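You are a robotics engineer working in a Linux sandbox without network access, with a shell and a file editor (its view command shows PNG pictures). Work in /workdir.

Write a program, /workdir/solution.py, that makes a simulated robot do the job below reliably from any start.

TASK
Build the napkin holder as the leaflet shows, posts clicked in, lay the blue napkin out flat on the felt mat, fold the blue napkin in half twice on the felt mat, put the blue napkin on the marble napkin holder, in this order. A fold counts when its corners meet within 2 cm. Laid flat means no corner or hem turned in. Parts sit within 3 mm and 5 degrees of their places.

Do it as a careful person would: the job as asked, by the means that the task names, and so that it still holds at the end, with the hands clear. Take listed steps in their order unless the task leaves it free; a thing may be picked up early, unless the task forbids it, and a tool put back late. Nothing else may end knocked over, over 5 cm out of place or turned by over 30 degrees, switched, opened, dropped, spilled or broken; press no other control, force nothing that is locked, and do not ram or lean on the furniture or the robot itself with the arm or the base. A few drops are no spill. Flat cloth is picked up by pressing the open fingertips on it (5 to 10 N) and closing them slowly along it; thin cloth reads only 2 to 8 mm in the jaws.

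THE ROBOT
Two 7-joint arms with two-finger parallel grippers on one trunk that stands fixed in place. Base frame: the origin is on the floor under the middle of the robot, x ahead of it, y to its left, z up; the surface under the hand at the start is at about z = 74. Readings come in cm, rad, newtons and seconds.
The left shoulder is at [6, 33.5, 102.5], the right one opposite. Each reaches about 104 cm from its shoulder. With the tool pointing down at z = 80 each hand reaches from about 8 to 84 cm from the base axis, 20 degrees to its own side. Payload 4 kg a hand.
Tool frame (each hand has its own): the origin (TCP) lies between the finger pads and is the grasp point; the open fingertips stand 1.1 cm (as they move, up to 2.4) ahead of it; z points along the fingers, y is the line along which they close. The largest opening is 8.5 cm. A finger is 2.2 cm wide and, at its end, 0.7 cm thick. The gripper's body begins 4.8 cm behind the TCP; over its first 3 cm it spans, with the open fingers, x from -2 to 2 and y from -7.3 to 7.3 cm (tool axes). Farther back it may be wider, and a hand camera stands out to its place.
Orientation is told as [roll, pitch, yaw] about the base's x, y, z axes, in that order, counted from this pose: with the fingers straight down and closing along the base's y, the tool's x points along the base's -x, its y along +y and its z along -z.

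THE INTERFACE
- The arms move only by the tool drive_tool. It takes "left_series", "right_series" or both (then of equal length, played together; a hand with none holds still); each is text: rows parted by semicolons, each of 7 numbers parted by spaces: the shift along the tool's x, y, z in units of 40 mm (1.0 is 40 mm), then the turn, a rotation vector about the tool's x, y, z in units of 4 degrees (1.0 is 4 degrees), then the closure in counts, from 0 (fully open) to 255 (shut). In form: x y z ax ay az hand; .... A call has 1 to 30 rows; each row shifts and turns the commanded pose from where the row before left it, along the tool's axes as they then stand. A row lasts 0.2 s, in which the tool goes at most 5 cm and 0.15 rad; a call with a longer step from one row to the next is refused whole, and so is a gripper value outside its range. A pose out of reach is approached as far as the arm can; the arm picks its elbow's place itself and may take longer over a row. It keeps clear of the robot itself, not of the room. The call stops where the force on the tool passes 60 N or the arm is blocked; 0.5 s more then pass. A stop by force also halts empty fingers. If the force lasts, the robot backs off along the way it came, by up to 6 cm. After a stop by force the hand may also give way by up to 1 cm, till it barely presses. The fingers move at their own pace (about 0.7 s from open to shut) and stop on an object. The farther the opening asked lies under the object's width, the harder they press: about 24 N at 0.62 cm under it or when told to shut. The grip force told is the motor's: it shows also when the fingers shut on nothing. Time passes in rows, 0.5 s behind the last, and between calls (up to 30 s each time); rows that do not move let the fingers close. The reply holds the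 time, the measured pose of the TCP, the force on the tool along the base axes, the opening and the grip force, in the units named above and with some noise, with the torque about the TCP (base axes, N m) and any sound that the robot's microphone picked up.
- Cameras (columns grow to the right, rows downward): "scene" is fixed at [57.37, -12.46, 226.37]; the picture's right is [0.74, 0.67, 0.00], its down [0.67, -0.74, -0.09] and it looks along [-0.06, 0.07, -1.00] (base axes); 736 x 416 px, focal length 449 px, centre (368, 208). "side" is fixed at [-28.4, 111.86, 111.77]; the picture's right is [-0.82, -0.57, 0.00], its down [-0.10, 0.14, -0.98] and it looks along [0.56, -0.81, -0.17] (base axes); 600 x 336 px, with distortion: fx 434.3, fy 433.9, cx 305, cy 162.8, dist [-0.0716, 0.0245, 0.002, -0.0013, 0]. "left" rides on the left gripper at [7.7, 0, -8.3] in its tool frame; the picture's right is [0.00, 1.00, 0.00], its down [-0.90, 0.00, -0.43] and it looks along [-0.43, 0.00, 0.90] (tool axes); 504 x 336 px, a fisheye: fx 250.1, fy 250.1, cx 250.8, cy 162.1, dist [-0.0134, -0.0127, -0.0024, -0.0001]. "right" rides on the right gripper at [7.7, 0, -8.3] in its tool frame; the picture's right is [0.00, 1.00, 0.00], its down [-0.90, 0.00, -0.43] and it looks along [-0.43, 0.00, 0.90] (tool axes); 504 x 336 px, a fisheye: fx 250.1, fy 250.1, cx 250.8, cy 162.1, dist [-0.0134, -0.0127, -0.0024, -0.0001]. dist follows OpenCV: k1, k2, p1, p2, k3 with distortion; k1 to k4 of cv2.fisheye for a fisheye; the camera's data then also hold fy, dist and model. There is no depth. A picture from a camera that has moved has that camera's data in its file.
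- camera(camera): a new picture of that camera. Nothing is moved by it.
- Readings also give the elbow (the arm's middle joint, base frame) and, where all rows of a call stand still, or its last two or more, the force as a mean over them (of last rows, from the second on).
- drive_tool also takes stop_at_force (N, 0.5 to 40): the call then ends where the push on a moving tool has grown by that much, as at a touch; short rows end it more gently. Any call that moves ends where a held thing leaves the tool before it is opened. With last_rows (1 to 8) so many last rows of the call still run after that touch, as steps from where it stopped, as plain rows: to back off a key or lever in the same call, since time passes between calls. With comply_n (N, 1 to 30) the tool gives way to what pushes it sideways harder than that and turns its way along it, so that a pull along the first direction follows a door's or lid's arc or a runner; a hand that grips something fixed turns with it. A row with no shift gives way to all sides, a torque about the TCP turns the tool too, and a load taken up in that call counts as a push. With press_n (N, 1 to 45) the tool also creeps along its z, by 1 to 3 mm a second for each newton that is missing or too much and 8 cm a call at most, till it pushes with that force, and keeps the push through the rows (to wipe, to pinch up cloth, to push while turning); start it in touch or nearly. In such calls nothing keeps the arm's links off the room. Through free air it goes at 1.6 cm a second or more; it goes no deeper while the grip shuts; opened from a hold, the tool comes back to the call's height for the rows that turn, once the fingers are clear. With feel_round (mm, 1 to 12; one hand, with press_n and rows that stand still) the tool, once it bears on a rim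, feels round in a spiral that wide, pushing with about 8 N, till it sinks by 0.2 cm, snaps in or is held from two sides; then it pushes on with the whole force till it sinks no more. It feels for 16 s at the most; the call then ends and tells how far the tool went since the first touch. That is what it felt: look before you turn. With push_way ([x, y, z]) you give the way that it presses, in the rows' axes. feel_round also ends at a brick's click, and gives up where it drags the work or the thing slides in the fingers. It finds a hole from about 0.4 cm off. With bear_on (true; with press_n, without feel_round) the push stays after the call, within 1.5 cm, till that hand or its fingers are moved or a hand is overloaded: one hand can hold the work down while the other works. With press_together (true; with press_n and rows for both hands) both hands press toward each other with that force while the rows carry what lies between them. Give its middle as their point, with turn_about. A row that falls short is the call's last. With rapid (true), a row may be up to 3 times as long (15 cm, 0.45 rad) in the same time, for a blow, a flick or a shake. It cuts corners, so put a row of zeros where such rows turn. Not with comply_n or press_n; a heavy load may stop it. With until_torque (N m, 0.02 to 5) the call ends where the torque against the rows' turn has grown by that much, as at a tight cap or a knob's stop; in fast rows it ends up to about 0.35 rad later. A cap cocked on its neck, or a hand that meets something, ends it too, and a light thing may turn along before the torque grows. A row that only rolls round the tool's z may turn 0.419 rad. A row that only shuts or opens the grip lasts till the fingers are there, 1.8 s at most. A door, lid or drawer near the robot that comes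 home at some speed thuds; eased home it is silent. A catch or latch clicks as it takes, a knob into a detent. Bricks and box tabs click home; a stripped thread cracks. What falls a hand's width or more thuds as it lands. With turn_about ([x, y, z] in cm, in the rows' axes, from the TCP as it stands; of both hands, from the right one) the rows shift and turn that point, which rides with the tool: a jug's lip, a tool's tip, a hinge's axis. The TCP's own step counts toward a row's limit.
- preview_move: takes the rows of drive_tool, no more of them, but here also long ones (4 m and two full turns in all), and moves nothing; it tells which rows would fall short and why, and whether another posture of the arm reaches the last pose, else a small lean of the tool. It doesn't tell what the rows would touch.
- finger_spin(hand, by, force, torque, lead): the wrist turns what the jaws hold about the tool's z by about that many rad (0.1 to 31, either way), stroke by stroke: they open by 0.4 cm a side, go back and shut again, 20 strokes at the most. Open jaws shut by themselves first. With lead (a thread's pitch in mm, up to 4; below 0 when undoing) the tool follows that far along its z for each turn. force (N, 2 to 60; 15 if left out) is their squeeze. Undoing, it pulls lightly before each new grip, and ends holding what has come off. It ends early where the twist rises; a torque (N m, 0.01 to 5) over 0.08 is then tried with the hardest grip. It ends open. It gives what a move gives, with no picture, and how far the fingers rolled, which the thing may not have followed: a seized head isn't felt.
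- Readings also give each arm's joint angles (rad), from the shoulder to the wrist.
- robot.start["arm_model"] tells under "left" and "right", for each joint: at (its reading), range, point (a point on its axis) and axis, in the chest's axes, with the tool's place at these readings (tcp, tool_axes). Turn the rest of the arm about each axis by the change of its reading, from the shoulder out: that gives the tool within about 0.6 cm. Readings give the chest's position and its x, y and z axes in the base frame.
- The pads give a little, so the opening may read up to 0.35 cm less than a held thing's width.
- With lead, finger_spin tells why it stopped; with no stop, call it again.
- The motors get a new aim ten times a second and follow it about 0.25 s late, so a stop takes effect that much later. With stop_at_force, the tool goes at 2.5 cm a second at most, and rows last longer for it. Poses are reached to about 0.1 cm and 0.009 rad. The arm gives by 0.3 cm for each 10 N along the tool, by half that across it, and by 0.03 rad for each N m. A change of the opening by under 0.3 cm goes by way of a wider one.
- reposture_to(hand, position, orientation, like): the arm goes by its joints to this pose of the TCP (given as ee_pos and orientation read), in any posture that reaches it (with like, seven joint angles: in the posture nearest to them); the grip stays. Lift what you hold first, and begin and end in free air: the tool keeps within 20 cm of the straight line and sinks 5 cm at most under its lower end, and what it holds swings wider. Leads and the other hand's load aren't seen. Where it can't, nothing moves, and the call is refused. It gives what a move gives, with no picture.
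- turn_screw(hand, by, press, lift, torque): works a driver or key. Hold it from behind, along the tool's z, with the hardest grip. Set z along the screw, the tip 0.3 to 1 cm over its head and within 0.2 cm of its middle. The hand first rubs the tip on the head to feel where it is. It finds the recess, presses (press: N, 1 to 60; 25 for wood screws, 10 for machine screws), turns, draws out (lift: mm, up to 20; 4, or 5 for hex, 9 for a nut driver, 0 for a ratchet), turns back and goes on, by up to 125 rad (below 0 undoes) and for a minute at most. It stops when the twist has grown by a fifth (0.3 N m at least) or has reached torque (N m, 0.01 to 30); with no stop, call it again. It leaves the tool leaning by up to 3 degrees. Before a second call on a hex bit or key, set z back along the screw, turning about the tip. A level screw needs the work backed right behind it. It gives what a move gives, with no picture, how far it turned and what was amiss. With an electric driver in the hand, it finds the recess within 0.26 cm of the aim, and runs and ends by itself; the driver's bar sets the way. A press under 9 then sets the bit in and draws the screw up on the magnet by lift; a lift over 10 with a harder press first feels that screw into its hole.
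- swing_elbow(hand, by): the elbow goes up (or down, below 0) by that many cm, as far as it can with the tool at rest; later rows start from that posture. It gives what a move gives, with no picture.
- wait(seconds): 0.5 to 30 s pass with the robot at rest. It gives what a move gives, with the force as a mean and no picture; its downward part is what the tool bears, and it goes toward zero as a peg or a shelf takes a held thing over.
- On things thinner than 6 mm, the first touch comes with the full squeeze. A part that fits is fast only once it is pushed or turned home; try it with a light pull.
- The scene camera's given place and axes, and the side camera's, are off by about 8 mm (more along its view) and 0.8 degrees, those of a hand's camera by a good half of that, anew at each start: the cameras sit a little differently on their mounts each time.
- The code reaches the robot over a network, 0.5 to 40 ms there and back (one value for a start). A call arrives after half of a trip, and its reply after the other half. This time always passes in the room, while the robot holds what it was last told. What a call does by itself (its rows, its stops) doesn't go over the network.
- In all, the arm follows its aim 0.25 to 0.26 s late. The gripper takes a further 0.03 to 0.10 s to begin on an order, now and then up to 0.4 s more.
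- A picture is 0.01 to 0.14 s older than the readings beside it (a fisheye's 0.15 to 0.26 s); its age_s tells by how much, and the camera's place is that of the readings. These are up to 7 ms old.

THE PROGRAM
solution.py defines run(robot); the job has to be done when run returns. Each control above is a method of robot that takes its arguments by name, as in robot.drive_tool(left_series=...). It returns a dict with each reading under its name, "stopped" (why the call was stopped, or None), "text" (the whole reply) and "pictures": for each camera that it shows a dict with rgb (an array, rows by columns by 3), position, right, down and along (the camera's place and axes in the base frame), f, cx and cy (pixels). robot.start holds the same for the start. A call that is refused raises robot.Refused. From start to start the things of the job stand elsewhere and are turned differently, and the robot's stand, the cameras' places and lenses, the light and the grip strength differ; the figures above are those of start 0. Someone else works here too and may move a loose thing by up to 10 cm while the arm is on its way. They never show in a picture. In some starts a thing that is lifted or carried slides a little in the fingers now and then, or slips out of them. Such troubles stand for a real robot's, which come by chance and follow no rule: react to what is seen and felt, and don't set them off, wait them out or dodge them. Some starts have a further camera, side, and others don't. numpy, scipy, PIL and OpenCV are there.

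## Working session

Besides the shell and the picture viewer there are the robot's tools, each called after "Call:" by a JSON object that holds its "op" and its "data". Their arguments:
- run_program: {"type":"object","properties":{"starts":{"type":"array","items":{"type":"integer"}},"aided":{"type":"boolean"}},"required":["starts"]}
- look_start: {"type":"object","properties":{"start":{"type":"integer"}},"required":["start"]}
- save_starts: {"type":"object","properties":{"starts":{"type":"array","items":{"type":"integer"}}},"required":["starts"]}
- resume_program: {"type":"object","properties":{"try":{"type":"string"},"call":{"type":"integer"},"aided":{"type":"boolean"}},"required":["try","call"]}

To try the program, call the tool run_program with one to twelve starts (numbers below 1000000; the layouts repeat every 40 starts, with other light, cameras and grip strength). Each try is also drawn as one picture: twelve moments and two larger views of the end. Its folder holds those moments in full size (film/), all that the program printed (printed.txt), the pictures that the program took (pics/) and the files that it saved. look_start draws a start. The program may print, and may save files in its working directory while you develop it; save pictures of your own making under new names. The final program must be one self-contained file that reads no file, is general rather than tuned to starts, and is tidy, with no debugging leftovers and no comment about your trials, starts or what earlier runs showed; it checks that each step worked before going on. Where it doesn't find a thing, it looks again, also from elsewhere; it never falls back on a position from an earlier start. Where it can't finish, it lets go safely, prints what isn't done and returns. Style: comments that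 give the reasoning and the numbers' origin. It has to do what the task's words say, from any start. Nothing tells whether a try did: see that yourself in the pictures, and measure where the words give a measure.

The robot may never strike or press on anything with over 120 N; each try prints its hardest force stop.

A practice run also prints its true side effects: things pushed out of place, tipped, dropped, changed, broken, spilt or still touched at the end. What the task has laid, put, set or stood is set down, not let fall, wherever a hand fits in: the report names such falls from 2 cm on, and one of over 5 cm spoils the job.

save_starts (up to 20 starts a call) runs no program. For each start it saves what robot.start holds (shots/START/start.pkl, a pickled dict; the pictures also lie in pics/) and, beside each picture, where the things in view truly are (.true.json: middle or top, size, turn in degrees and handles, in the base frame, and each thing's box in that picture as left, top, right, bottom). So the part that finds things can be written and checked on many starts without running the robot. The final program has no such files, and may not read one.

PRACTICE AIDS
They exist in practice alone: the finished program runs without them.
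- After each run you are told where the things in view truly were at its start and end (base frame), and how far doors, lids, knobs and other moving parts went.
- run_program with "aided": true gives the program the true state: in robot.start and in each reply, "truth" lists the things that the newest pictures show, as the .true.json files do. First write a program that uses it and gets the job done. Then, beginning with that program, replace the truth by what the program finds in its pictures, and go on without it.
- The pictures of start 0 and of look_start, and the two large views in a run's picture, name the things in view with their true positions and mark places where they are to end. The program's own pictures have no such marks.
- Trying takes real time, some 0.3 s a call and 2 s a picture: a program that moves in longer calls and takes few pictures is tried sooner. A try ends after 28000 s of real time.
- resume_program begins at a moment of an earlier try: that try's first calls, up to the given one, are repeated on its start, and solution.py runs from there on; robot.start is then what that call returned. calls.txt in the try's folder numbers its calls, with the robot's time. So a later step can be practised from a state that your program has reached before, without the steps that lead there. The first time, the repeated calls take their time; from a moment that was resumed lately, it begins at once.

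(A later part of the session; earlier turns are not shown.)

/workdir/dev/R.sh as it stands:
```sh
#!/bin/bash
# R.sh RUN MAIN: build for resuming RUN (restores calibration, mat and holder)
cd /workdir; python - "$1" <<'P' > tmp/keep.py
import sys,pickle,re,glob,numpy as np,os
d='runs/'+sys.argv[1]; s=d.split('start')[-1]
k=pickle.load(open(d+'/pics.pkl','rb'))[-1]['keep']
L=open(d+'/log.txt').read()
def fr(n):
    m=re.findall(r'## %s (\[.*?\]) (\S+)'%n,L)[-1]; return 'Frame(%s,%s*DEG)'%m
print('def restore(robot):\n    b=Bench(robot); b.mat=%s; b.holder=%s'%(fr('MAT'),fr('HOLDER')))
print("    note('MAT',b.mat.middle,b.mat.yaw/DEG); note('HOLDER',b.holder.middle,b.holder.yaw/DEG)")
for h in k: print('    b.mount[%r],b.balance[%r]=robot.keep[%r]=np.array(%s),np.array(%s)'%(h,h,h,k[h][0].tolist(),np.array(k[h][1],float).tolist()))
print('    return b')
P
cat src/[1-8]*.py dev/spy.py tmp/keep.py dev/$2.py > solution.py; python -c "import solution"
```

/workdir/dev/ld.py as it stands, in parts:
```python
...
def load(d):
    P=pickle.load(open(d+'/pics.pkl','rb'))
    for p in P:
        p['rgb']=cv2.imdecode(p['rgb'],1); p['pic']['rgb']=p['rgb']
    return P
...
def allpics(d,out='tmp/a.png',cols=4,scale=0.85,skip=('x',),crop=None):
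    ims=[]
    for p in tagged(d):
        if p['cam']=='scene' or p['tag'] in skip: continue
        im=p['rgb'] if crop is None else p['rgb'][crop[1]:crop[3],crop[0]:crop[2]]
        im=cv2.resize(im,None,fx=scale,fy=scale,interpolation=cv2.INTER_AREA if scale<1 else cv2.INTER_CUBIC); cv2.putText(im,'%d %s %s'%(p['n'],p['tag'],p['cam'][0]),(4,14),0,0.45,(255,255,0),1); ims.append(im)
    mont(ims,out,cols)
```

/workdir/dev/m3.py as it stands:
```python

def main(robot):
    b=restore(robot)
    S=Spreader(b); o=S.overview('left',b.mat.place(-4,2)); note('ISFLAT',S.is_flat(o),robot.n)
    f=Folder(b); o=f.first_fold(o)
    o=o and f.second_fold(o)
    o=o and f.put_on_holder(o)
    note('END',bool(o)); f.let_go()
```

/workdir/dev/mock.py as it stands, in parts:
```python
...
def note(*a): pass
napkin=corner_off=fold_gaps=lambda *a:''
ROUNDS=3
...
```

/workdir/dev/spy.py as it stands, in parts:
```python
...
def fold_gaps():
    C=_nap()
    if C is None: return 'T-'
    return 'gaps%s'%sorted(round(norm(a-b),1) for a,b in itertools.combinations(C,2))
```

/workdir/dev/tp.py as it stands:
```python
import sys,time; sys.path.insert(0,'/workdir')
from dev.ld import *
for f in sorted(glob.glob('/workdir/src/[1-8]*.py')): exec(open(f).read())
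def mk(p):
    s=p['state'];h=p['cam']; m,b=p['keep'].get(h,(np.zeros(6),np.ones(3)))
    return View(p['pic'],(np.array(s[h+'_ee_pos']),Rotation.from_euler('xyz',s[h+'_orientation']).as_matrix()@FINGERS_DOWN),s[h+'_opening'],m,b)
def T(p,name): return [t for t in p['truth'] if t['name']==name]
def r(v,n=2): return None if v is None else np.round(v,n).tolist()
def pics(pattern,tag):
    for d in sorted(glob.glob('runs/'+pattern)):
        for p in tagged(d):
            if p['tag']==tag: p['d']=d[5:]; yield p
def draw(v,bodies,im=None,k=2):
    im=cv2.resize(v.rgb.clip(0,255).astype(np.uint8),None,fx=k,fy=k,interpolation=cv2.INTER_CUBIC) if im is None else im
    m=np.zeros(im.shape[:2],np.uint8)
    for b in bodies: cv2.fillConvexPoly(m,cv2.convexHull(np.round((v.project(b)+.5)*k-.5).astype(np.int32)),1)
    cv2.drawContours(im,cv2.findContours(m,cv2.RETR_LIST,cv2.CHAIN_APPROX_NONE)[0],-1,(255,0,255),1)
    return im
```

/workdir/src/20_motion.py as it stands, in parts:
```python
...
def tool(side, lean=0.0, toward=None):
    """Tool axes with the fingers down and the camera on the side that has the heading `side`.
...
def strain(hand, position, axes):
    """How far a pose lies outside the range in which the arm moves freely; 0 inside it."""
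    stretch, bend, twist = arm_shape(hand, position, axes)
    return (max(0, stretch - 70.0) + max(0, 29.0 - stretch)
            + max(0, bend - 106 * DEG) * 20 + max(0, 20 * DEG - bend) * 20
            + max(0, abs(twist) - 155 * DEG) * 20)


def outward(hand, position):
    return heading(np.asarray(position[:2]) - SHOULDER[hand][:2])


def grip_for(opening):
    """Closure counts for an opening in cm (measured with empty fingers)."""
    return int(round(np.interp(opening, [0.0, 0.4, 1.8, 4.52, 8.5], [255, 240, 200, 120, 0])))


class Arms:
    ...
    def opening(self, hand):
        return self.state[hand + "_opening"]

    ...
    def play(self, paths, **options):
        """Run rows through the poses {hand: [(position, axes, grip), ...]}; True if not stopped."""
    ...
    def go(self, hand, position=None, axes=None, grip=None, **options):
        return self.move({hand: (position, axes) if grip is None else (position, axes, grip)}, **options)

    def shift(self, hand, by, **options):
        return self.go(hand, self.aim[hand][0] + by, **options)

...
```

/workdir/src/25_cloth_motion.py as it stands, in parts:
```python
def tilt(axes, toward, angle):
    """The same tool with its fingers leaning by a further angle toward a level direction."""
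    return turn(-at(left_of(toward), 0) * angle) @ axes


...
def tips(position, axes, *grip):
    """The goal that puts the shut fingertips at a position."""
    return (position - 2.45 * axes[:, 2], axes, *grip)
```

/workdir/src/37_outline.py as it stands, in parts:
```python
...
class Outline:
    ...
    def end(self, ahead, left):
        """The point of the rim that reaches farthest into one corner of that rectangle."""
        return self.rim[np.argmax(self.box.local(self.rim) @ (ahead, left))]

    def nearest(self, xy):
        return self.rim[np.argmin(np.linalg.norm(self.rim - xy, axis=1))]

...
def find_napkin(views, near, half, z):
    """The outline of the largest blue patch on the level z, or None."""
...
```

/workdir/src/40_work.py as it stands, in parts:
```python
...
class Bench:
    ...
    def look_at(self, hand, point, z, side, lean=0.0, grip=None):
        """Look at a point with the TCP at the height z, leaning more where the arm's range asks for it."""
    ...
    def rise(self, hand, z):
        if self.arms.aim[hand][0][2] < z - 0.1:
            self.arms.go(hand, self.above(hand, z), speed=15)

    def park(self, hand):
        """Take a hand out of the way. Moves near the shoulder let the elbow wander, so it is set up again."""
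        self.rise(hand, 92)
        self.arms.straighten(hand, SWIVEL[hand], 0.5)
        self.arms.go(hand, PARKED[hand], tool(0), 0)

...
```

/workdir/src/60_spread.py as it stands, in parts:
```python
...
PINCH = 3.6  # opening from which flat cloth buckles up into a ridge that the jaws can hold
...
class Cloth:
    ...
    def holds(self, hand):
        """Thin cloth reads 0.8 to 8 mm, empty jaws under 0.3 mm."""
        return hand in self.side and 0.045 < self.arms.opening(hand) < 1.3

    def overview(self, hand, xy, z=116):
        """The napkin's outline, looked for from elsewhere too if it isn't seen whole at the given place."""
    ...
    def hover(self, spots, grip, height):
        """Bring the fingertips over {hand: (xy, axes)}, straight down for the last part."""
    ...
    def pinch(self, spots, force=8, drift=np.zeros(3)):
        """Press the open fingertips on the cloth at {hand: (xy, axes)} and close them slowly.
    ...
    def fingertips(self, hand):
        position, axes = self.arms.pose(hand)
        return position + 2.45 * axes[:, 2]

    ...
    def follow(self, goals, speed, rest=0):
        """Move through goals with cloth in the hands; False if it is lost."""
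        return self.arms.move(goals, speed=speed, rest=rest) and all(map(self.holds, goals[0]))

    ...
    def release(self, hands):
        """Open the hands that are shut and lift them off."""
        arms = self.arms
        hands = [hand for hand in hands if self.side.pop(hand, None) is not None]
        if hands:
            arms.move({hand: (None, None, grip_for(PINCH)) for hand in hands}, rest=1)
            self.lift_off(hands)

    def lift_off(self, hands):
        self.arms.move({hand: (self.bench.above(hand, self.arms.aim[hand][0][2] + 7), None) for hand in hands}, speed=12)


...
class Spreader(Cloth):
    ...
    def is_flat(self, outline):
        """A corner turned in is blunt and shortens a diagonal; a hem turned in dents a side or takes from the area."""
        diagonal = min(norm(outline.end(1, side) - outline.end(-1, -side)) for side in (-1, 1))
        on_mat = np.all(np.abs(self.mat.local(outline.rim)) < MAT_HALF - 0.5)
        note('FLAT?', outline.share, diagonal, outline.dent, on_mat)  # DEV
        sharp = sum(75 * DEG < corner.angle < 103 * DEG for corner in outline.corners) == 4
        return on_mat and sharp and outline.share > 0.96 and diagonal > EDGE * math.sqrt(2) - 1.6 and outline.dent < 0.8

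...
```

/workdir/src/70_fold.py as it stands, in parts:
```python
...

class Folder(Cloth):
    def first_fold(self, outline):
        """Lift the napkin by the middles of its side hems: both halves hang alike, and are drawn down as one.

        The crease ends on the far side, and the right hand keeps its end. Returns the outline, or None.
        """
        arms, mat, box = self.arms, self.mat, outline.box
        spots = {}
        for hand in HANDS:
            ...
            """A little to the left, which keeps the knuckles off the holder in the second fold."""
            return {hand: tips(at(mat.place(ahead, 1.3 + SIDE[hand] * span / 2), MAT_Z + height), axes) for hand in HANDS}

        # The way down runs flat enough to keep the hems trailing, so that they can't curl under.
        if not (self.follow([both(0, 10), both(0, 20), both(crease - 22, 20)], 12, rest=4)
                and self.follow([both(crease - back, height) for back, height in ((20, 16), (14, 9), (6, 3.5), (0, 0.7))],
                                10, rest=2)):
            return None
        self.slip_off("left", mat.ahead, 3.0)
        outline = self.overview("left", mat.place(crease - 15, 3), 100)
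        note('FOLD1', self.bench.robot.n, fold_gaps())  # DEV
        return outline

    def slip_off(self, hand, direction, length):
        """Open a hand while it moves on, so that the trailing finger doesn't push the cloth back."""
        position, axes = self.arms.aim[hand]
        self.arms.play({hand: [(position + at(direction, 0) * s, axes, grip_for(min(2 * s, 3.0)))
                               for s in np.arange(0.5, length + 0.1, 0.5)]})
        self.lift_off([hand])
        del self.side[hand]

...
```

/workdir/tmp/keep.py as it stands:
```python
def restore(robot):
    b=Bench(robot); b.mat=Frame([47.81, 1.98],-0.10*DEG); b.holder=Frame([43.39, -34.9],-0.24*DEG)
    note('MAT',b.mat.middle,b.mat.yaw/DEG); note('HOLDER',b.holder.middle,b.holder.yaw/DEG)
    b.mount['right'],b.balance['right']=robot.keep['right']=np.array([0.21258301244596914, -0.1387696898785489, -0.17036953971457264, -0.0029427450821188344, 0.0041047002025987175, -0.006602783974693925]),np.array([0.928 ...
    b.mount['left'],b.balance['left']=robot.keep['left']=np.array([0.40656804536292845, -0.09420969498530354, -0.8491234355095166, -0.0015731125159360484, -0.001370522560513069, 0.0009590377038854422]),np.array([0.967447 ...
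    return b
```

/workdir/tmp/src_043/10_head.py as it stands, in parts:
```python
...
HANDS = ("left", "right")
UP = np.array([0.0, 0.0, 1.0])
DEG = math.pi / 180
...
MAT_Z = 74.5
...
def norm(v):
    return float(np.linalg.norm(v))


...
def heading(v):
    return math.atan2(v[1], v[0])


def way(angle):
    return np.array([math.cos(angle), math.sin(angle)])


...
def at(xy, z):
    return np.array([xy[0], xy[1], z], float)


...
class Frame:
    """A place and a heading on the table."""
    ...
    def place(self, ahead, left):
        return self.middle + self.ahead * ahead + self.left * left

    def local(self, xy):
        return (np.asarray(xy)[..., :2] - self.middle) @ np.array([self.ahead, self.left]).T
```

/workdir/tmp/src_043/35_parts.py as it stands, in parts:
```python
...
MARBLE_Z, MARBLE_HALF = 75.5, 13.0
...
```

```bash
cd /workdir && python - <<'E'
p='src/70_fold.py'; s=open(p).read()
a=s.index('    def slip_off'); 
s=s[:a]+'''    def slip_off(self, hand, direction, length, climb=0.0):
        """Open a hand while it moves on, so that the trailing finger doesn't push the cloth back."""
        position, axes = self.arms.aim[hand]
        self.arms.play({hand: [(position + at(direction, climb) * s, axes, grip_for(min(2 * s, 2.0)))
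                               for s in np.arange(0.5, length + 0.1, 0.5)]})
        self.lift_off([hand])
        del self.side[hand]

    def pin(self, hand, xy, axes, inward):
        """Bear on all layers with the inner finger; the other one waits beyond their edge."""
        axes, spot = tilt(axes, inward, -3 * DEG), xy - inward * CLAMP / 2
        self.hover({hand: (spot, axes)}, grip_for(CLAMP), 1.6)
        self.arms.shift(hand, -UP * 2.5, speed=3, stop_at_force=2)
        self.arms.go(hand, rest=3, press_n=5, bear_on=True)

    def clamp(self, hand, inward):
        """Shut the outer finger on the layers that stand up beside the pinning one."""
        arms = self.arms
        position, axes = arms.aim[hand] = arms.position(hand), arms.aim[hand][1]
        self.side[hand] = 0.0
        arms.play({hand: [(position + at(inward * k * CLAMP / 2, min(0.25, 0.5 * k)), axes, grip_for(CLAMP * (1 - k)))
                          for k in np.r_[np.linspace(0, 1, 8)[1:], 1, 1, 1]]})
        note('SHUT', arms.opening("left"), arms.opening("right"), gaps_now())  # DEV
        return self.holds(hand)

    def second_fold(self, outline):
        """Carry the right half over onto the left one.

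        A pinch takes the upper layer alone. So the left hand pins both near corners with one finger, the
        right hand raises their hems against the other, and the left hand shuts on them.
        """
        arms = self.arms
        near_right, near_left = outline.end(-1, -1), outline.end(-1, 1)
        hem = Frame(near_right, heading(near_left - near_right) - math.pi / 2)
        width, left, ahead = norm(near_left - near_right), at(hem.left, 0), at(hem.ahead, 0)
        pin, held, upright = at(hem.place(1.6, FLAP), MAT_Z + 0.1), self.fingertips("right"), tool(hem.yaw, 20 * DEG)
        note('HEM', near_right, near_left, held)  # DEV

        def turned(part):
            """The right hand turns half round with its end of the crease; at first it leans away from the left one."""
            return tilt(tool(hem.yaw + math.pi * (0.5 - part)), hem.ahead, -10 * DEG * (1 - part))

        arms.go("right", *tips(held + UP * 0.6, turned(0)), speed=8)
        arms.go("left", *tips(at(hem.place(1.6, 14), MAT_Z + 7), upright, grip_for(CLAMP)))  # under the right forearm
        self.pin("left", pin[:2], upright, hem.left)
        reach = norm(pin - held)
        raised = [{"right": tips(pin + left * s + UP * z + ahead * math.sqrt(reach ** 2 - s ** 2 - z ** 2), turned(part))}
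                  for s, z, part in ((-1, 4, 0), (2, 7, 0.2), (5, 8, 0.4), (8, 7, 0.5))]
        if not (self.follow(raised, 8, rest=2) and self.clamp("left", hem.left)):
            return None
        # The hands stop short, as the cloth that hangs from them stretches out when they let go.
        starts = {"left": pin[:2], "right": held[:2]}
        ends = {hand: xy + hem.left * (width - 2 * hem.local(xy)[1]) for hand, xy in starts.items()}
        goals = []
        for k, height, part in ((0.25, 8, 0.5), (0.5, 10, 0.65), (0.75, 5.5, 0.9), (0.92, 2.4, 1), (1, 1.7, 1)):
            places = {hand: at(starts[hand] + (ends[hand] - starts[hand]) * k, MAT_Z + height) for hand in HANDS}
            places["right"] -= ahead * 1.2 * min(1, (part - 0.5) * 2)
            leans = [tilt(turned(part), way(outward("right", places["right"])), lean * DEG) for lean in range(0, 31, 5)]
            goals.append({"left": tips(places["left"], tilt(upright, -hem.left, 50 * DEG * (part - 0.5))),
                          "right": tips(places["right"], min(leans, key=lambda axes: strain("right", *tips(places["right"], axes))))})
        if not self.follow(goals, 10, rest=2):
            return None
        note('DOWN2', self.bench.robot.n, gaps_now(1))  # DEV
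        self.slip_off("left", hem.left, 3.0, 0.3)
        note('OFF L', gaps_now())  # DEV
        self.slip_off("right", hem.ahead, 2.5)
        self.bench.park("right")
        outline = self.overview("left", hem.place(7, width * 0.75), 94)
        note('FOLD2', self.bench.robot.n, fold_gaps())  # DEV
        return outline

    def put_on_holder(self, outline):
        """Take the folded napkin by the middle of its back, draw it over the near rail and down onto the marble.

        The layers would shift in a pinch, so the left hand raises the back for the right one to clamp.
        """
        arms, holder, box = self.arms, self.bench.holder, outline.box
        near, far = outline.end(-1, -1), outline.end(1, -1)
        back = outline.nearest((near + far) / 2)
        helper = tilt(tool(box.yaw + math.pi, -25 * DEG), box.left, 3 * DEG)
        spot = outline.nearest(near + box.ahead * 2.0) + box.left * (FLAP - PINCH / 2)
        arms.go("left", *tips(at(spot, MAT_Z + 7), helper, grip_for(PINCH)))
        axes = tool(box.yaw, -5 * DEG)
        arms.go("right", *tips(at(back - box.left * 12 + box.ahead * 3, MAT_Z + 14), axes, grip_for(CLAMP)))
        self.pin("right", back + box.left * FLAP, axes, box.left)
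        self.side["left"] = 0.0
        self.pinch({"left": (spot, helper)}, 5, at(box.left, 0) * PINCH / 2)
        if not (self.follow([{"left": (arms.aim["left"][0] + at(box.ahead * 0.6, 2.5), None)}], 5, rest=2)
                and note('RAISED', gaps_now(1)) is None  # DEV
                and self.clamp("right", box.left)):
            return None
        self.release(["left"])
        self.bench.park("left")
        note('CLAMPED', gaps_now(1))  # DEV
        start, axes = holder.local(self.fingertips("right")), tool(holder.yaw)
        drag = [tips(at(holder.place(*place), MAT_Z + 1.3), axes) for place in
                ((start[0] * 0.5, start[1] - 4), (0, start[1] - 10), (0, 23))]
        over = [tips(at(holder.place(0, left), z), tilt(axes, -holder.left, lean * DEG)) for left, z, lean in
                ((15, 84, 0), (7, 84, 0), (1, 83, 0), (-3.5, 80, 10), (-5.7, MARBLE_Z + 1.6, 18))]
        if not self.follow([{"right": goal} for goal in drag], 6):  # DEV
            return None  # DEV
        note('DRAGGED', gaps_now(1))  # DEV
        drag = []  # DEV
        if not self.follow([{"right": goal} for goal in drag + over], 6, rest=2):
            return None
        note('DOWN3', gaps_now(1))  # DEV
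        arms.go("right", arms.aim["right"][0] - at(holder.left, 0) * 0.6, grip=grip_for(1.8), rest=2)
        del self.side["right"]
        arms.shift("right", at(holder.left * 2.5, 9), speed=8)
        self.bench.rise("right", 92)
        view = self.bench.look_at("right", at(holder.middle, MARBLE_Z), 96, holder.yaw, 20 * DEG, 0)
        outline = find_napkin([view], holder.middle, 20, MARBLE_Z + 0.5)
        note('PUT', self.bench.robot.n, outline.share, holder.local(outline.box.middle), outline.size, outline.box.yaw / DEG, outline.dent, fold_gaps())  # DEV
        return outline
'''
s=s.replace('''class Folder(Cloth):''','''FLAP = 2.6  # so much cloth stands up between the jaws when they clamp an edge
CLAMP = 4.0  # the opening for that


class Folder(Cloth):''')
s=s.replace('self.slip_off("left", mat.ahead, 3.0)','self.slip_off("left", mat.ahead, 2.5)')
open(p,'w').write(s)
p='src/60_spread.py'; s=open(p).read()
s=s.replace("EDGE * math.sqrt(2) - 1.6","EDGE * math.sqrt(2) - 2.4")
open(p,'w').write(s)
E
cat >> dev/spy.py <<'E'
DETAIL=0
def gaps_now(pics=0):
    if not DETAIL: return ''
    if pics:
        for h in HANDS: SPY.camera(camera=h)
    SPY.camera(camera='scene')
    return napkin()+' '+fold_gaps()
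E
sed -i 's/^napkin=corner_off=fold_gaps=/napkin=gaps_now=corner_off=fold_gaps=/' dev/mock.py
sed -i 's/^def main(robot):/DETAIL=1\ndef main(robot):/' dev/m3.py
python dev/mock.py | grep -v unravel | cut -c1-170; ls shots | head -3; python -c "
import pickle;s=pickle.load(open('shots/0/start.pkl','rb'));print(s['arm_model'])"
```

```text
[47.8  2. ]
   ('second_fold:89 <module><second_fold<pin<hover', 'left') [0.0, 0.7, 54.3, 35.4, 83.5, 42.7, -15.3, 78.4, 20.2]
   ('second_fold:89 second_fold<pin<shift<go', 'left') [0.0, 0.7, 54.2, 33.9, 85.0, 42.7, -15.3, 76.9, 20.2]
   ('second_fold:89 <module><second_fold<pin<go', 'left') [0.0, 0.7, 54.2, 33.9, 85.0, 42.7, -15.3, 76.9, 20.2]
   ('second_fold:93 <module><second_fold', 'left') [0.0, 0.4, 53.9, 33.6, 85.1, 42.7, -15.1, 77.0, 20.2]
   ('second_fold:105 <module><second_fold<follow', 'left') [6.5, 0.0, 32.8, 1.4, -86.5, 42.8, 7.9, 83.7, 25.4]
   ('second_fold:108 <module><second_fold', 'left') [2.7, 0.0, 26.3, 29.8, -122.2, 42.8, 20.1, 78.7, 31.6]
   ('put_on_holder:148 <module><put_on_holder<follow', 'right') [0.0, 4.1, 38.4, 32.8, -28.9, 43.5, -39.3, 80.4, 15.3]
   ('put_on_holder:153 <module><put_on_holder<shift<go', 'right') [0.0, 3.8, 38.4, 34.6, -32.7, 43.5, -40.1, 80.9, 18.0]
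[ 47.8 -13. ]
   ('second_fold:89 <module><second_fold<pin<hover', 'left') [0.0, 0.7, 67.8, 58.4, 77.1, 42.7, -30.3, 78.4, 20.2]
   ('second_fold:89 second_fold<pin<shift<go', 'left') [0.0, 0.7, 67.7, 57.0, 77.7, 42.7, -30.3, 76.9, 20.2]
   ('second_fold:89 <module><second_fold<pin<go', 'left') [0.0, 0.7, 67.7, 57.0, 77.7, 42.7, -30.3, 76.9, 20.2]
   ('second_fold:93 <module><second_fold', 'left') [0.0, 0.4, 67.4, 56.5, 77.8, 42.7, -30.1, 77.0, 20.2]
   ('second_fold:105 <module><second_fold<follow', 'left') [6.4, 0.0, 38.9, 1.7, 144.4, 42.8, -4.4, 82.2, 28.0]
   ('second_fold:108 <module><second_fold<slip_off<lift_off', 'left') [2.9, 0.0, 31.6, 11.6, -79.8, 42.8, 6.6, 86.2, 31.6]
   ('second_fold:112 second_fold<overview<rise<go', 'left') [3.3, 0.0, 32.2, 10.5, -59.2, 42.8, 6.6, 88.0, 31.6]
   ('second_fold:112 second_fold<overview<look_at<go', 'left') [3.6, 0.0, 35.9, 9.6, 33.1, 42.7, 4.0, 89.5, 27.4]
   ('put_on_holder:148 <module><put_on_holder<follow', 'right') [0.0, 4.1, 40.3, 29.2, -8.3, 43.5, -54.3, 80.4, 15.3]
   ('put_on_holder:153 <module><put_on_holder<shift<go', 'right') [0.0, 3.8, 40.2, 29.9, -13.7, 43.5, -55.1, 80.9, 18.0]
[62.8  2. ]
   ('second_fold:89 <module><second_fold<pin<hover', 'left') [0.0, 0.3, 56.5, 36.9, 77.0, 47.1, -15.3, 78.4, 20.2]
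   ('second_fold:89 second_fold<pin<shift<go', 'left') [0.0, 0.7, 56.4, 36.4, 77.4, 47.1, -15.3, 77.9, 20.2]
   ('second_fold:89 <module><second_fold<pin<go', 'left') [0.0, 0.7, 56.4, 35.4, 78.2, 47.1, -15.3, 76.9, 20.2]
   ('second_fold:93 <module><second_fold', 'left') [0.0, 0.4, 56.1, 35.1, 78.3, 47.1, -15.1, 77.0, 20.2]
   ('second_fold:105 <module><second_fold<follow', 'left') [5.5, 0.0, 36.4, 4.2, -8.6, 47.1, 7.9, 83.7, 25.4]
   ('put_on_holder:148 <module><put_on_holder<follow', 'right') [0.0, 4.1, 53.1, 48.7, -16.6, 58.5, -39.3, 80.4, 15.3]
   ('put_on_holder:153 <module><put_on_holder<shift<go', 'right') [0.0, 3.8, 53.2, 49.8, -19.3, 58.5, -40.1, 80.9, 18.0]
[ 62.8 -13. ]
   ('second_fold:89 <module><second_fold<pin<hover', 'left') [0.0, 0.3, 69.5, 61.5, 72.0, 47.1, -30.3, 78.4, 20.2]
   ('second_fold:89 second_fold<pin<shift<go', 'left') [0.0, 0.7, 69.5, 61.0, 72.2, 47.1, -30.3, 77.9, 20.2]
   ('second_fold:89 <module><second_fold<pin<go', 'left') [0.0, 0.7, 69.4, 60.1, 72.6, 47.1, -30.3, 76.9, 20.2]
   ('second_fold:93 <module><second_fold', 'left') [0.0, 0.4, 69.2, 59.5, 72.7, 47.1, -30.1, 77.0, 20.2]
   ('second_fold:105 <module><second_fold<follow', 'left') [6.2, 0.0, 40.5, 2.3, -60.7, 47.1, -3.0, 81.4, 28.9]
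   ('second_fold:108 <module><second_fold<slip_off<lift_off', 'left') [2.7, 0.0, 35.3, 12.2, -60.2, 47.1, 6.6, 86.2, 31.6]
   ('second_fold:112 second_fold<overview<rise<go', 'left') [2.6, 0.0, 35.8, 12.5, -43.3, 47.1, 6.6, 88.0, 31.6]
   ('second_fold:112 second_fold<overview<look_at<go', 'left') [2.5, 0.0, 39.1, 12.8, 22.9, 47.0, 4.0, 89.5, 27.4]
   ('put_on_holder:148 <module><put_on_holder<follow', 'right') [0.0, 4.1, 54.6, 46.2, -0.8, 58.5, -54.3, 80.4, 15.3]
   ('put_on_holder:153 <module><put_on_holder<shift<go', 'right') [0.0, 3.8, 54.4, 46.5, -3.9, 58.5, -55.1, 80.9, 18.0]
0
1
10
{'left': {'at': [-0.00489, 0.32341, -0.64577, 1.44059, 0.19391, 1.44182, 2.50088], 'range': [[-3.05433, 3.05433], [-2.19911, 2.19911], [-3.05433, 3.05433], [0.03491, 2.53073], [-3.05433, 3.05433], [-2.04204, 2.04204], [-3.05433, 3.05433]], 'point': [[6.0, 33.0, -12.84], [6.0, 33.54, 0.0], [12.68, 34.21, 19.95], [19.0, 33.73, 40.02], [35.21, 20.86, 37.46], [43.62, 14.57, 36.1], [43.61, 14.56, 19.35]], 'axis': [[0.0, 0.0, -1.0], [-0.005, 1.0, 0.0], [0.3178, 0.0016, 0.9482], [0.5666, 0.8015, -0.1912], [0.7951, -0.5928, -0.1286], [0.5977, 0.8017, -0.0001], [0.0, -0.0001, -1.0]], 'slides': [False, False, False, False, False, False, False], 'tcp': [43.61, 14.55, 5.15], 'tool_axes': [[-1.0, 0.0, 0.0], [0.0, 1.0, -0.0001], [0.0, -0.0001, -1.0]]}, 'right': {'at': [-0.26005, 0.54419, -0.91839, 1.40272, 0.43057, 1.40255, 2.48308], 'range': [[-3.05433, 3.05433], [-2.19911, 2.19911], [-3.05433, 3.05433], [0.03491, 2.53073], [-3.05433, 3.05433], [-2.04204, 2.04204], [-3.05433, 3.05433]], 'point': [[6.0, -33.0, -12.84], [5.86, -33.52, 0.0], [16.22, -36.94, 18.0], [26.43, -39.25, 36.26], [42.37, -26.2, 33.04], [50.62, -19.79, 31.28], [50.62, -19.77, 14.53]], 'axis': [[0.0, 0.0, 1.0], [0.2572, 0.9664, 0.0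], [-0.5004, 0.1332, -0.8555], [-0.5008, 0.7615, 0.4115], [-0.78, -0.6032, 0.1668], [-0.6117, 0.7911, -0.0001], [-0.0006, -0.0004, 1.0]], 'slides': [False, False, False, False, False, False, False], 'tcp': [50.63, -19.77, 0.33], 'tool_axes': [[-1.0, 0.0003, -0.0006], [0.0003, 1.0, 0.0004], [0.0006, 0.0004, -1.0]]}}
```

```bash
cd /workdir && python - <<'E'
p='src/70_fold.py'; s=open(p).read()
s=s.replace("position, axes = arms.aim[hand] = arms.position(hand), arms.aim[hand][1]","position, axes = arms.aim[hand]")
open(p,'w').write(s)
E
dev/R.sh 045_start3 m3
```

```text
(no output)
```

Call:
{"op": "resume_program", "data": {"try": "045_start3", "call": 344, "aided": true}}

```text
start 3: the program ran to its end; ended at 640 s after 83 calls; force stops 0; side effects: none; picture: runs/048_start3/film.png
truly, at the start (base frame, cm): brass rail middle [42.4, 4.8, 75.0], turned 21.0 degrees; brass rail middle [46.8, -6.3, 75.0], turned 9.0 degrees; brass post middle [65.0, -24.4, 78.3], turned 93.0 degrees; brass post middle [65.2, -29.9, 78.3], turned 93.0 degrees; brass post middle [65.4, -35.4, 78.3], turned 93.0 degrees; brass post middle [65.7, -40.9, 78.3], turned 93.0 degrees; blue napkin middle [44.2, 38.3, 76.4], its own corners [[38.2, 38.1, 74.5], [45.7, 27.9, 74.2], [41.2, 33.4, 80.0], [39.7, 52.3, 74.1]], 17% lying open; felt mat top [47.8, 2.0, 74.5], turned -90.0 degrees; marble napkin holder top [43.5, -35.0, 75.5], turned -90.0 degrees; napkin holder middle [43.5, -35.0, 75.4], turned -90.0 degrees; post block middle [65.3, -32.6, 74.8], turned 3.0 degrees; napkin holder leaflet middle [79.1, -31.0, 87.3], turned -90.0 degrees
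truly, at the end (base frame, cm): brass rail middle [43.4, -23.3, 82.3], turned 0.0 degrees; brass rail middle [43.6, -46.7, 82.3], turned 0.0 degrees; brass post middle [31.8, -23.3, 79.5], turned 28.0 degrees; brass post middle [55.2, -23.3, 79.5], turned 93.0 degrees; brass post middle [55.2, -46.7, 79.5], turned 93.0 degrees; blue napkin middle [43.3, -33.4, 75.9], its own corners [[35.2, -23.7, 76.0], [35.5, -23.8, 75.9], [33.3, -26.7, 76.2], [35.6, -23.8, 76.2]], 27% lying open; felt mat top [47.8, 2.0, 74.5], turned -90.0 degrees; marble napkin holder top [43.5, -35.0, 75.5], turned -90.0 degrees; napkin holder middle [43.5, -35.0, 75.4], turned -90.0 degrees; post block middle [65.1, -32.7, 74.8], turned 3.0 degrees; napkin holder leaflet middle [79.1, -31.0, 87.3], turned -90.0 degrees; brass band middle [46.0, 74.0, 74.6], turned -90.0 degrees
```

```bash
cd /workdir; grep -v -e "pic#" -e LOOK runs/048_start3/log.txt | sed -n '20,200p' | cut -c1-215
```

```text
15 535.1 (107) drive  | L [62.51, 19.96, 87.89] [0.1, 0.0, -89.9] F[-0.4, 0.5, -0.7] o2.00/0 e26,133 q0.1,-0.0,1.1,-1.8 
16 538.1 (117) drive  | L [37.9, 5.26, 99.79] [-0.2, 20.2, 180.0] F[-0.8, 0.8, -0.3] o8.51/0 e29,144 q-0.3,0.4,0.9,-1.2 
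17 539.1 (120) wait {'seconds': 0.5} | L [37.94, 5.25, 99.77] [-0.1, 20.0, -179.8] F[0.1, -0.2, -0.3] o8.51/0 e29,144 q-0.3,0.4,0.9,-1.2 | R [59.97, -13.31, 77.39] [-0.1, -0.2, -90.3] F[-0.5, 0.4, 0.1] o0.20/22 e-17
## OUTLINE 0.49 [4.38, 1.01] [18.69, 36.89] -0.30 2.21 [90, 120, 89, 93] T[[43.2, 21.5, 74.8], [43.4, 21.3, 74.7], [43.3, -15.4, 75.0], [43.3, -15.2, 75.0]] 0.5
## FOLD1 18 gaps[0.2, 0.3, 36.5, 36.7, 36.7, 36.9]
## HEM [43.55, -15.26] [43.42, 21.32] [59.97, -13.32, 74.94]
19 540.1 (124) drive  | R [60.44, -13.34, 77.69] [-10.3, -0.1, -90.2] F[-0.7, 0.5, -0.5] o0.20/22 e-19,124 q0.2,-0.3,1.2,1.4 
20 541.6 (127) drive  | L [44.4, -1.62, 83.76] [0.1, 19.7, -179.7] F[-0.2, 0.3, -0.2] o4.00/0 e16,137 q-0.2,0.7,0.6,-1.5 
21 542.9 (130) drive  | L [44.22, -14.47, 82.74] [3.0, 20.0, -178.6] F[0.7, -1.5, 0.0] o4.00/0 e10,132 q-0.2,0.6,0.7,-1.5 
22 544.1 (133) drive  | L [44.26, -14.41, 78.37] [3.2, 20.1, -178.6] F[-0.4, 0.6, 0.4] o4.00/0 e7,130 q-0.2,0.7,0.7,-1.6 
23 545.4 (137) drive {'stop_at_force': 2} | L [44.19, -14.57, 77.27] [3.1, 20.0, -178.6] F[-0.7, -0.5, 0.5] o4.05/0 e7,129 q-0.1,0.7,0.6,-1.6 stopped in row 4 (left hand): FORCE
24 546.8 (140) drive {'press_n': 5, 'bear_on': True} | L [44.31, -14.53, 77.25] [3.1, 20.1, -178.6] F[-2.2, 0.2, 4.9] o4.05/1 e7,129 q-0.1,0.7,0.6,-1.6 
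25 550.7 (150) drive  | R [55.75, -4.53, 83.78] [0.0, -5.4, 179.9] F[-0.8, -1.5, -0.8] o0.20/22 e-10,128 q0.6,-0.5,1.2,-0.2 
26 553.2 (156) drive  | L [44.38, -12.38, 77.33] [3.0, 20.3, -178.6] F[1.4, 0.1, 2.1] o0.26/12 e8,130 q-0.1,0.7,0.6,-1.6 
## SHUT 0.26 0.20 T[[43.1, 20.9, 74.8], [43.4, 21.0, 74.8], [43.5, -12.5, 75.8], [43.5, -12.4, 75.7]] 0.42 gaps[0.1, 0.3, 33.3, 33.4, 33.4, 33.5]
28 560.1 (185) drive  | L [44.31, 19.85, 77.95] [26.8, 18.1, -171.2] F[0.7, -0.3, -0.2] o0.20/21 e36,135 q-0.2,0.8,-0.4,-0.9 | R [58.45, 19.24, 78.34] [-7.0, -6.9, 90.5] F[-0.3, 0.0, 0.6] o0.20/22 e1,116 q0.8,-0.8,1
## DOWN2 28 T[[43.2, 21.2, 74.8], [43.3, 20.8, 74.6], [43.5, 19.2, 76.6], [43.5, 19.2, 76.4]] 0.26 gaps[0.2, 0.5, 2.4, 2.6, 2.6, 2.7]
32 561.9 (194) drive  | L [44.31, 22.73, 78.91] [26.8, 18.1, -171.2] F[0.2, 0.4, 0.9] o1.97/0 e40,136 q-0.2,0.9,-0.4,-0.9 
33 564.0 (202) drive  | L [44.28, 22.67, 86.0] [26.6, 17.8, -171.2] F[-0.3, -0.7, -0.9] o1.97/0 e52,136 q-1.0,1.3,0.1,-1.3 
## OFF L T[[43.2, 21.2, 74.7], [43.3, 20.8, 74.6], [43.3, 20.3, 75.4], [43.6, 20.9, 74.9]] 0.26 gaps[0.4, 0.4, 0.5, 0.8, 0.9, 1.1]
35 565.6 (207) drive  | R [61.13, 19.13, 78.26] [-6.9, -6.9, 90.2] F[-1.1, 0.8, 0.6] o2.08/0 e-1,113 q0.8,-0.8,1.3,-2.1 
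36 566.7 (210) drive  | R [60.06, 18.15, 85.33] [-7.0, -6.9, 90.2] F[1.1, 0.7, -0.3] o2.08/0 e-2,119 q0.8,-0.8,1.3,-2.1 
37 567.8 (210) drive  | R [58.84, 16.95, 91.94] [-7.0, -6.9, 90.2] F[-0.6, -0.4, -0.2] o2.08/0 e-3,121 q0.9,-0.8,1.4,-2.1 
38 570.2 (212) repos  | R [58.87, 16.93, 92.04] [-6.9, -6.8, 90.3] F[-1.0, -0.2, -0.3] o2.08/0 e-7,124 q0.3,-0.2,1.4,-2.2 
39 573.9 (213) drive  | R [29.84, -33.9, 103.84] [-0.3, 0.1, -179.9] F[0.3, -0.3, -0.6] o8.52/0 e-35,144 q0.3,0.0,1.3,-0.0 
40 574.6 (214) drive  | L [44.34, 22.74, 88.18] [26.5, 17.8, -171.1] F[0.7, 1.3, 0.2] o1.97/0 e54,135 q-1.2,1.1,0.3,-1.2 
41 582.7 (219) repos  | L [44.28, 22.64, 88.16] [26.5, 17.8, -171.2] F[-0.3, -0.4, 1.0] o1.97/0 e35,142 q-0.0,-1.3,0.5,1.2 
42 585.1 (220) drive  | L [43.83, 12.41, 93.96] [0.2, 19.9, 179.9] F[-1.7, 0.1, -0.1] o8.55/0 e20,142 q0.9,-0.1,0.6,-0.4 
43 586.1 (221) wait {'seconds': 0.5} | L [43.83, 12.4, 93.94] [0.2, 19.9, 180.0] F[0.1, -0.1, -0.2] o8.44/0 e20,142 q0.9,-0.1,0.6,-0.4 | R [29.88, -33.84, 103.84] [-0.2, 0.1, -179.9] F[-0.1, 0.5, 0.7] o8.52/0 e-35,1
## OUTLINE 0.25 [4.8, 10.21] [18.66, 18.73] 2.21 0.38 [95, 100, 91, 96] T[[43.2, 21.2, 74.7], [43.3, 20.8, 74.6], [43.3, 20.3, 75.5], [43.6, 20.9, 75.0]] 0.26
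## FOLD2 44 gaps[0.4, 0.5, 0.6, 0.8, 1.0, 1.2]
45 591.2 (224) drive  | L [45.05, 3.27, 83.75] [3.7, -25.1, 0.6] F[0.5, -0.1, -0.5] o3.63/0 e14,138 q0.1,0.7,0.5,1.6 
46 593.7 (226) drive  | R [56.53, -8.76, 91.0] [-0.1, -5.0, -178.0] F[0.7, -0.4, -0.2] o4.00/0 e-20,133 q0.1,-0.1,1.3,-0.3 
47 595.0 (227) drive  | R [53.12, 3.88, 82.98] [3.2, -4.9, -178.3] F[-0.8, -0.2, 0.6] o4.00/0 e-11,127 q0.1,-0.1,1.3,-0.6 
48 596.1 (228) drive  | R [53.07, 3.91, 78.55] [3.0, -5.0, -178.3] F[0.2, 0.3, 0.3] o4.00/0 e-10,125 q0.1,-0.1,1.2,-0.6 
49 597.6 (231) drive {'stop_at_force': 2} | R [53.15, 3.86, 77.18] [2.9, -4.9, -178.3] F[-0.7, -0.4, 1.6] o4.00/0 e-10,124 q0.1,-0.1,1.1,-0.6 stopped in row 5 (right hand): FORCE
50 598.9 (234) drive {'press_n': 5, 'bear_on': True} | R [53.1, 3.92, 77.11] [2.7, -4.8, -178.2] F[-0.6, 0.2, 5.6] o4.05/1 e-10,124 q0.1,-0.1,1.1,-0.6 
51 600.4 (238) drive  | L [45.08, 3.24, 82.75] [3.6, -25.1, 0.8] F[0.4, -0.1, -0.2] o3.63/0 e13,137 q0.1,0.8,0.5,1.6 
52 601.5 (241) drive  | L [45.04, 3.34, 78.3] [3.6, -25.1, 0.8] F[-0.2, -0.5, -0.3] o3.63/0 e10,134 q0.2,0.8,0.3,1.5 
53 602.9 (244) drive {'stop_at_force': 3} | L [45.04, 3.25, 77.2] [3.7, -25.1, 0.8] F[-1.4, 0.5, 1.6] o3.63/0 e9,133 q0.2,0.8,0.3,1.4 stopped in row 4 (left hand): FORCE
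54 605.8 (256) drive {'press_n': 5} | L [45.15, 4.79, 77.49] [3.0, -25.5, 1.1] F[1.0, -2.6, 6.6] o0.74/7 e9,134 q0.3,0.9,0.2,1.4 
55 607.5 (262) drive  | L [45.15, 5.22, 77.94] [3.8, -25.2, 0.8] F[-0.2, 2.0, 6.6] o0.32/22 e9,134 q0.3,0.9,0.3,1.4 
## PINCHED {'l': 0.32}
56 609.0 (267) drive  | L [45.66, 5.03, 80.14] [3.5, -25.1, 0.8] F[0.5, 0.7, 0.6] o0.25/22 e12,136 q0.2,0.8,0.3,1.5 
## RAISED T[[43.2, 21.2, 74.7], [43.3, 20.8, 74.6], [42.7, 19.7, 75.3], [43.6, 20.9, 74.9]] 0.25 gaps[0.4, 0.4, 0.5, 1.4, 1.6, 1.7]
60 611.6 (278) drive  | R [53.01, 5.73, 77.23] [3.0, -4.8, -178.4] F[-1.4, -1.7, 4.2] o0.28/10 e-9,123 q0.1,-0.1,1.2,-0.6 
## SHUT 0.25 0.28 T[[43.2, 21.2, 74.7], [43.3, 20.8, 74.6], [42.7, 19.6, 75.2], [43.6, 20.9, 74.9]] 0.23 gaps[0.4, 0.4, 0.5, 1.5, 1.6, 1.7]
62 612.9 (284) drive  | L [45.67, 5.03, 80.13] [3.5, -25.1, 0.8] F[0.4, 0.8, 0.0] o3.64/0 e12,136 q0.2,0.8,0.3,1.5 
63 615.5 (292) drive  | L [45.71, 5.07, 87.08] [3.5, -25.0, 0.8] F[-0.2, 0.4, -1.6] o3.64/0 e13,139 q0.5,0.3,0.4,2.1 
64 616.2 (294) drive  | L [45.72, 5.05, 87.04] [3.5, -25.1, 0.8] F[0.9, 0.1, -0.3] o3.64/0 e14,139 q0.5,0.3,0.4,2.1 left hand out of reach, approached as far as the arm can: row 1 (row 1: the arm would meet the othe
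65 621.2 (310) drive  | L [37.82, 43.84, 106.14] [0.0, 0.0, -179.8] F[-0.1, -1.2, -0.1] o8.54/0 e30,144 q1.2,-0.1,1.3,0.5 
## CLAMPED T[[43.2, 21.2, 74.7], [43.3, 20.8, 74.6], [42.7, 19.6, 75.2], [43.6, 20.9, 74.9]] 0.24 gaps[0.4, 0.4, 0.5, 1.5, 1.6, 1.7]
69 625.8 (329) drive  | R [43.43, -12.0, 78.26] [0.4, -0.1, 179.8] F[-0.4, 0.9, -0.1] o0.28/10 e-19,136 q0.1,-0.1,0.6,-0.4 
## DRAGGED T[[35.9, 5.3, 74.7], [36.3, 5.2, 74.6], [34.5, 2.8, 75.1], [36.2, 4.9, 75.0]] 0.25 gaps[0.4, 0.5, 0.6, 2.7, 2.9, 3.0]
73 632.4 (360) drive  | R [43.39, -39.33, 80.42] [15.4, -0.4, 179.7] F[0.7, 1.0, 0.0] o0.28/9 e-27,138 q0.3,0.2,0.5,-0.2 
74 633.5 (365) drive  | R [43.43, -39.91, 79.41] [18.1, -0.3, 179.7] F[-1.1, -0.4, 0.2] o0.28/10 e-25,137 q0.4,0.2,0.5,-0.2 
## DOWN3 T[[35.2, -23.7, 76.0], [35.5, -23.8, 75.9], [33.3, -26.7, 76.2], [35.6, -23.9, 76.2]] 0.24 gaps[0.3, 0.3, 0.5, 3.6, 3.6, 3.7]
78 634.7 (373) drive  | R [43.38, -40.41, 79.44] [18.1, -0.2, 179.7] F[0.2, 0.9, -0.8] o1.89/0 e-25,137 q0.4,0.2,0.5,-0.2 
79 636.6 (375) drive  | R [43.31, -37.99, 88.48] [18.1, -0.2, 179.7] F[-0.2, 0.3, -0.2] o1.89/0 e-26,141 q0.4,0.2,0.8,-0.2 
80 637.6 (376) drive  | R [43.28, -37.92, 91.95] [18.1, -0.2, 179.7] F[-0.2, 0.7, 0.0] o1.89/0 e-27,142 q0.4,0.2,0.9,-0.2 
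81 639.1 (376) drive  | R [36.69, -34.85, 96.04] [0.3, 20.1, 179.9] F[1.9, -0.4, -1.4] o8.51/0 e-36,144 q0.4,0.1,0.6,-0.0 
82 640.1 (377) wait {'seconds': 0.5} | L [37.83, 43.8, 106.11] [0.0, -0.1, -180.0] F[-0.7, 0.4, -0.5] o8.54/0 e30,144 q1.2,-0.1,1.3,0.5 | R [36.73, -34.84, 96.04] [0.3, 20.0, 179.9] F[0.4, -0.4, 0.1] o8.51/0 e-36,14
## PUT 83 0.26 [-0.05, 1.52] [20.08, 19.05] 0.00 1.86 gaps[0.3, 0.3, 0.5, 3.6, 3.7, 3.7]
## END True
```

```bash
cd /workdir && cat > tmp/t.py <<'E'
exec(open('dev/tp.py').read())
allpics('runs/048_start3',cols=4,scale=0.9)
E
python tmp/t.py
```

```text
(no output)
```

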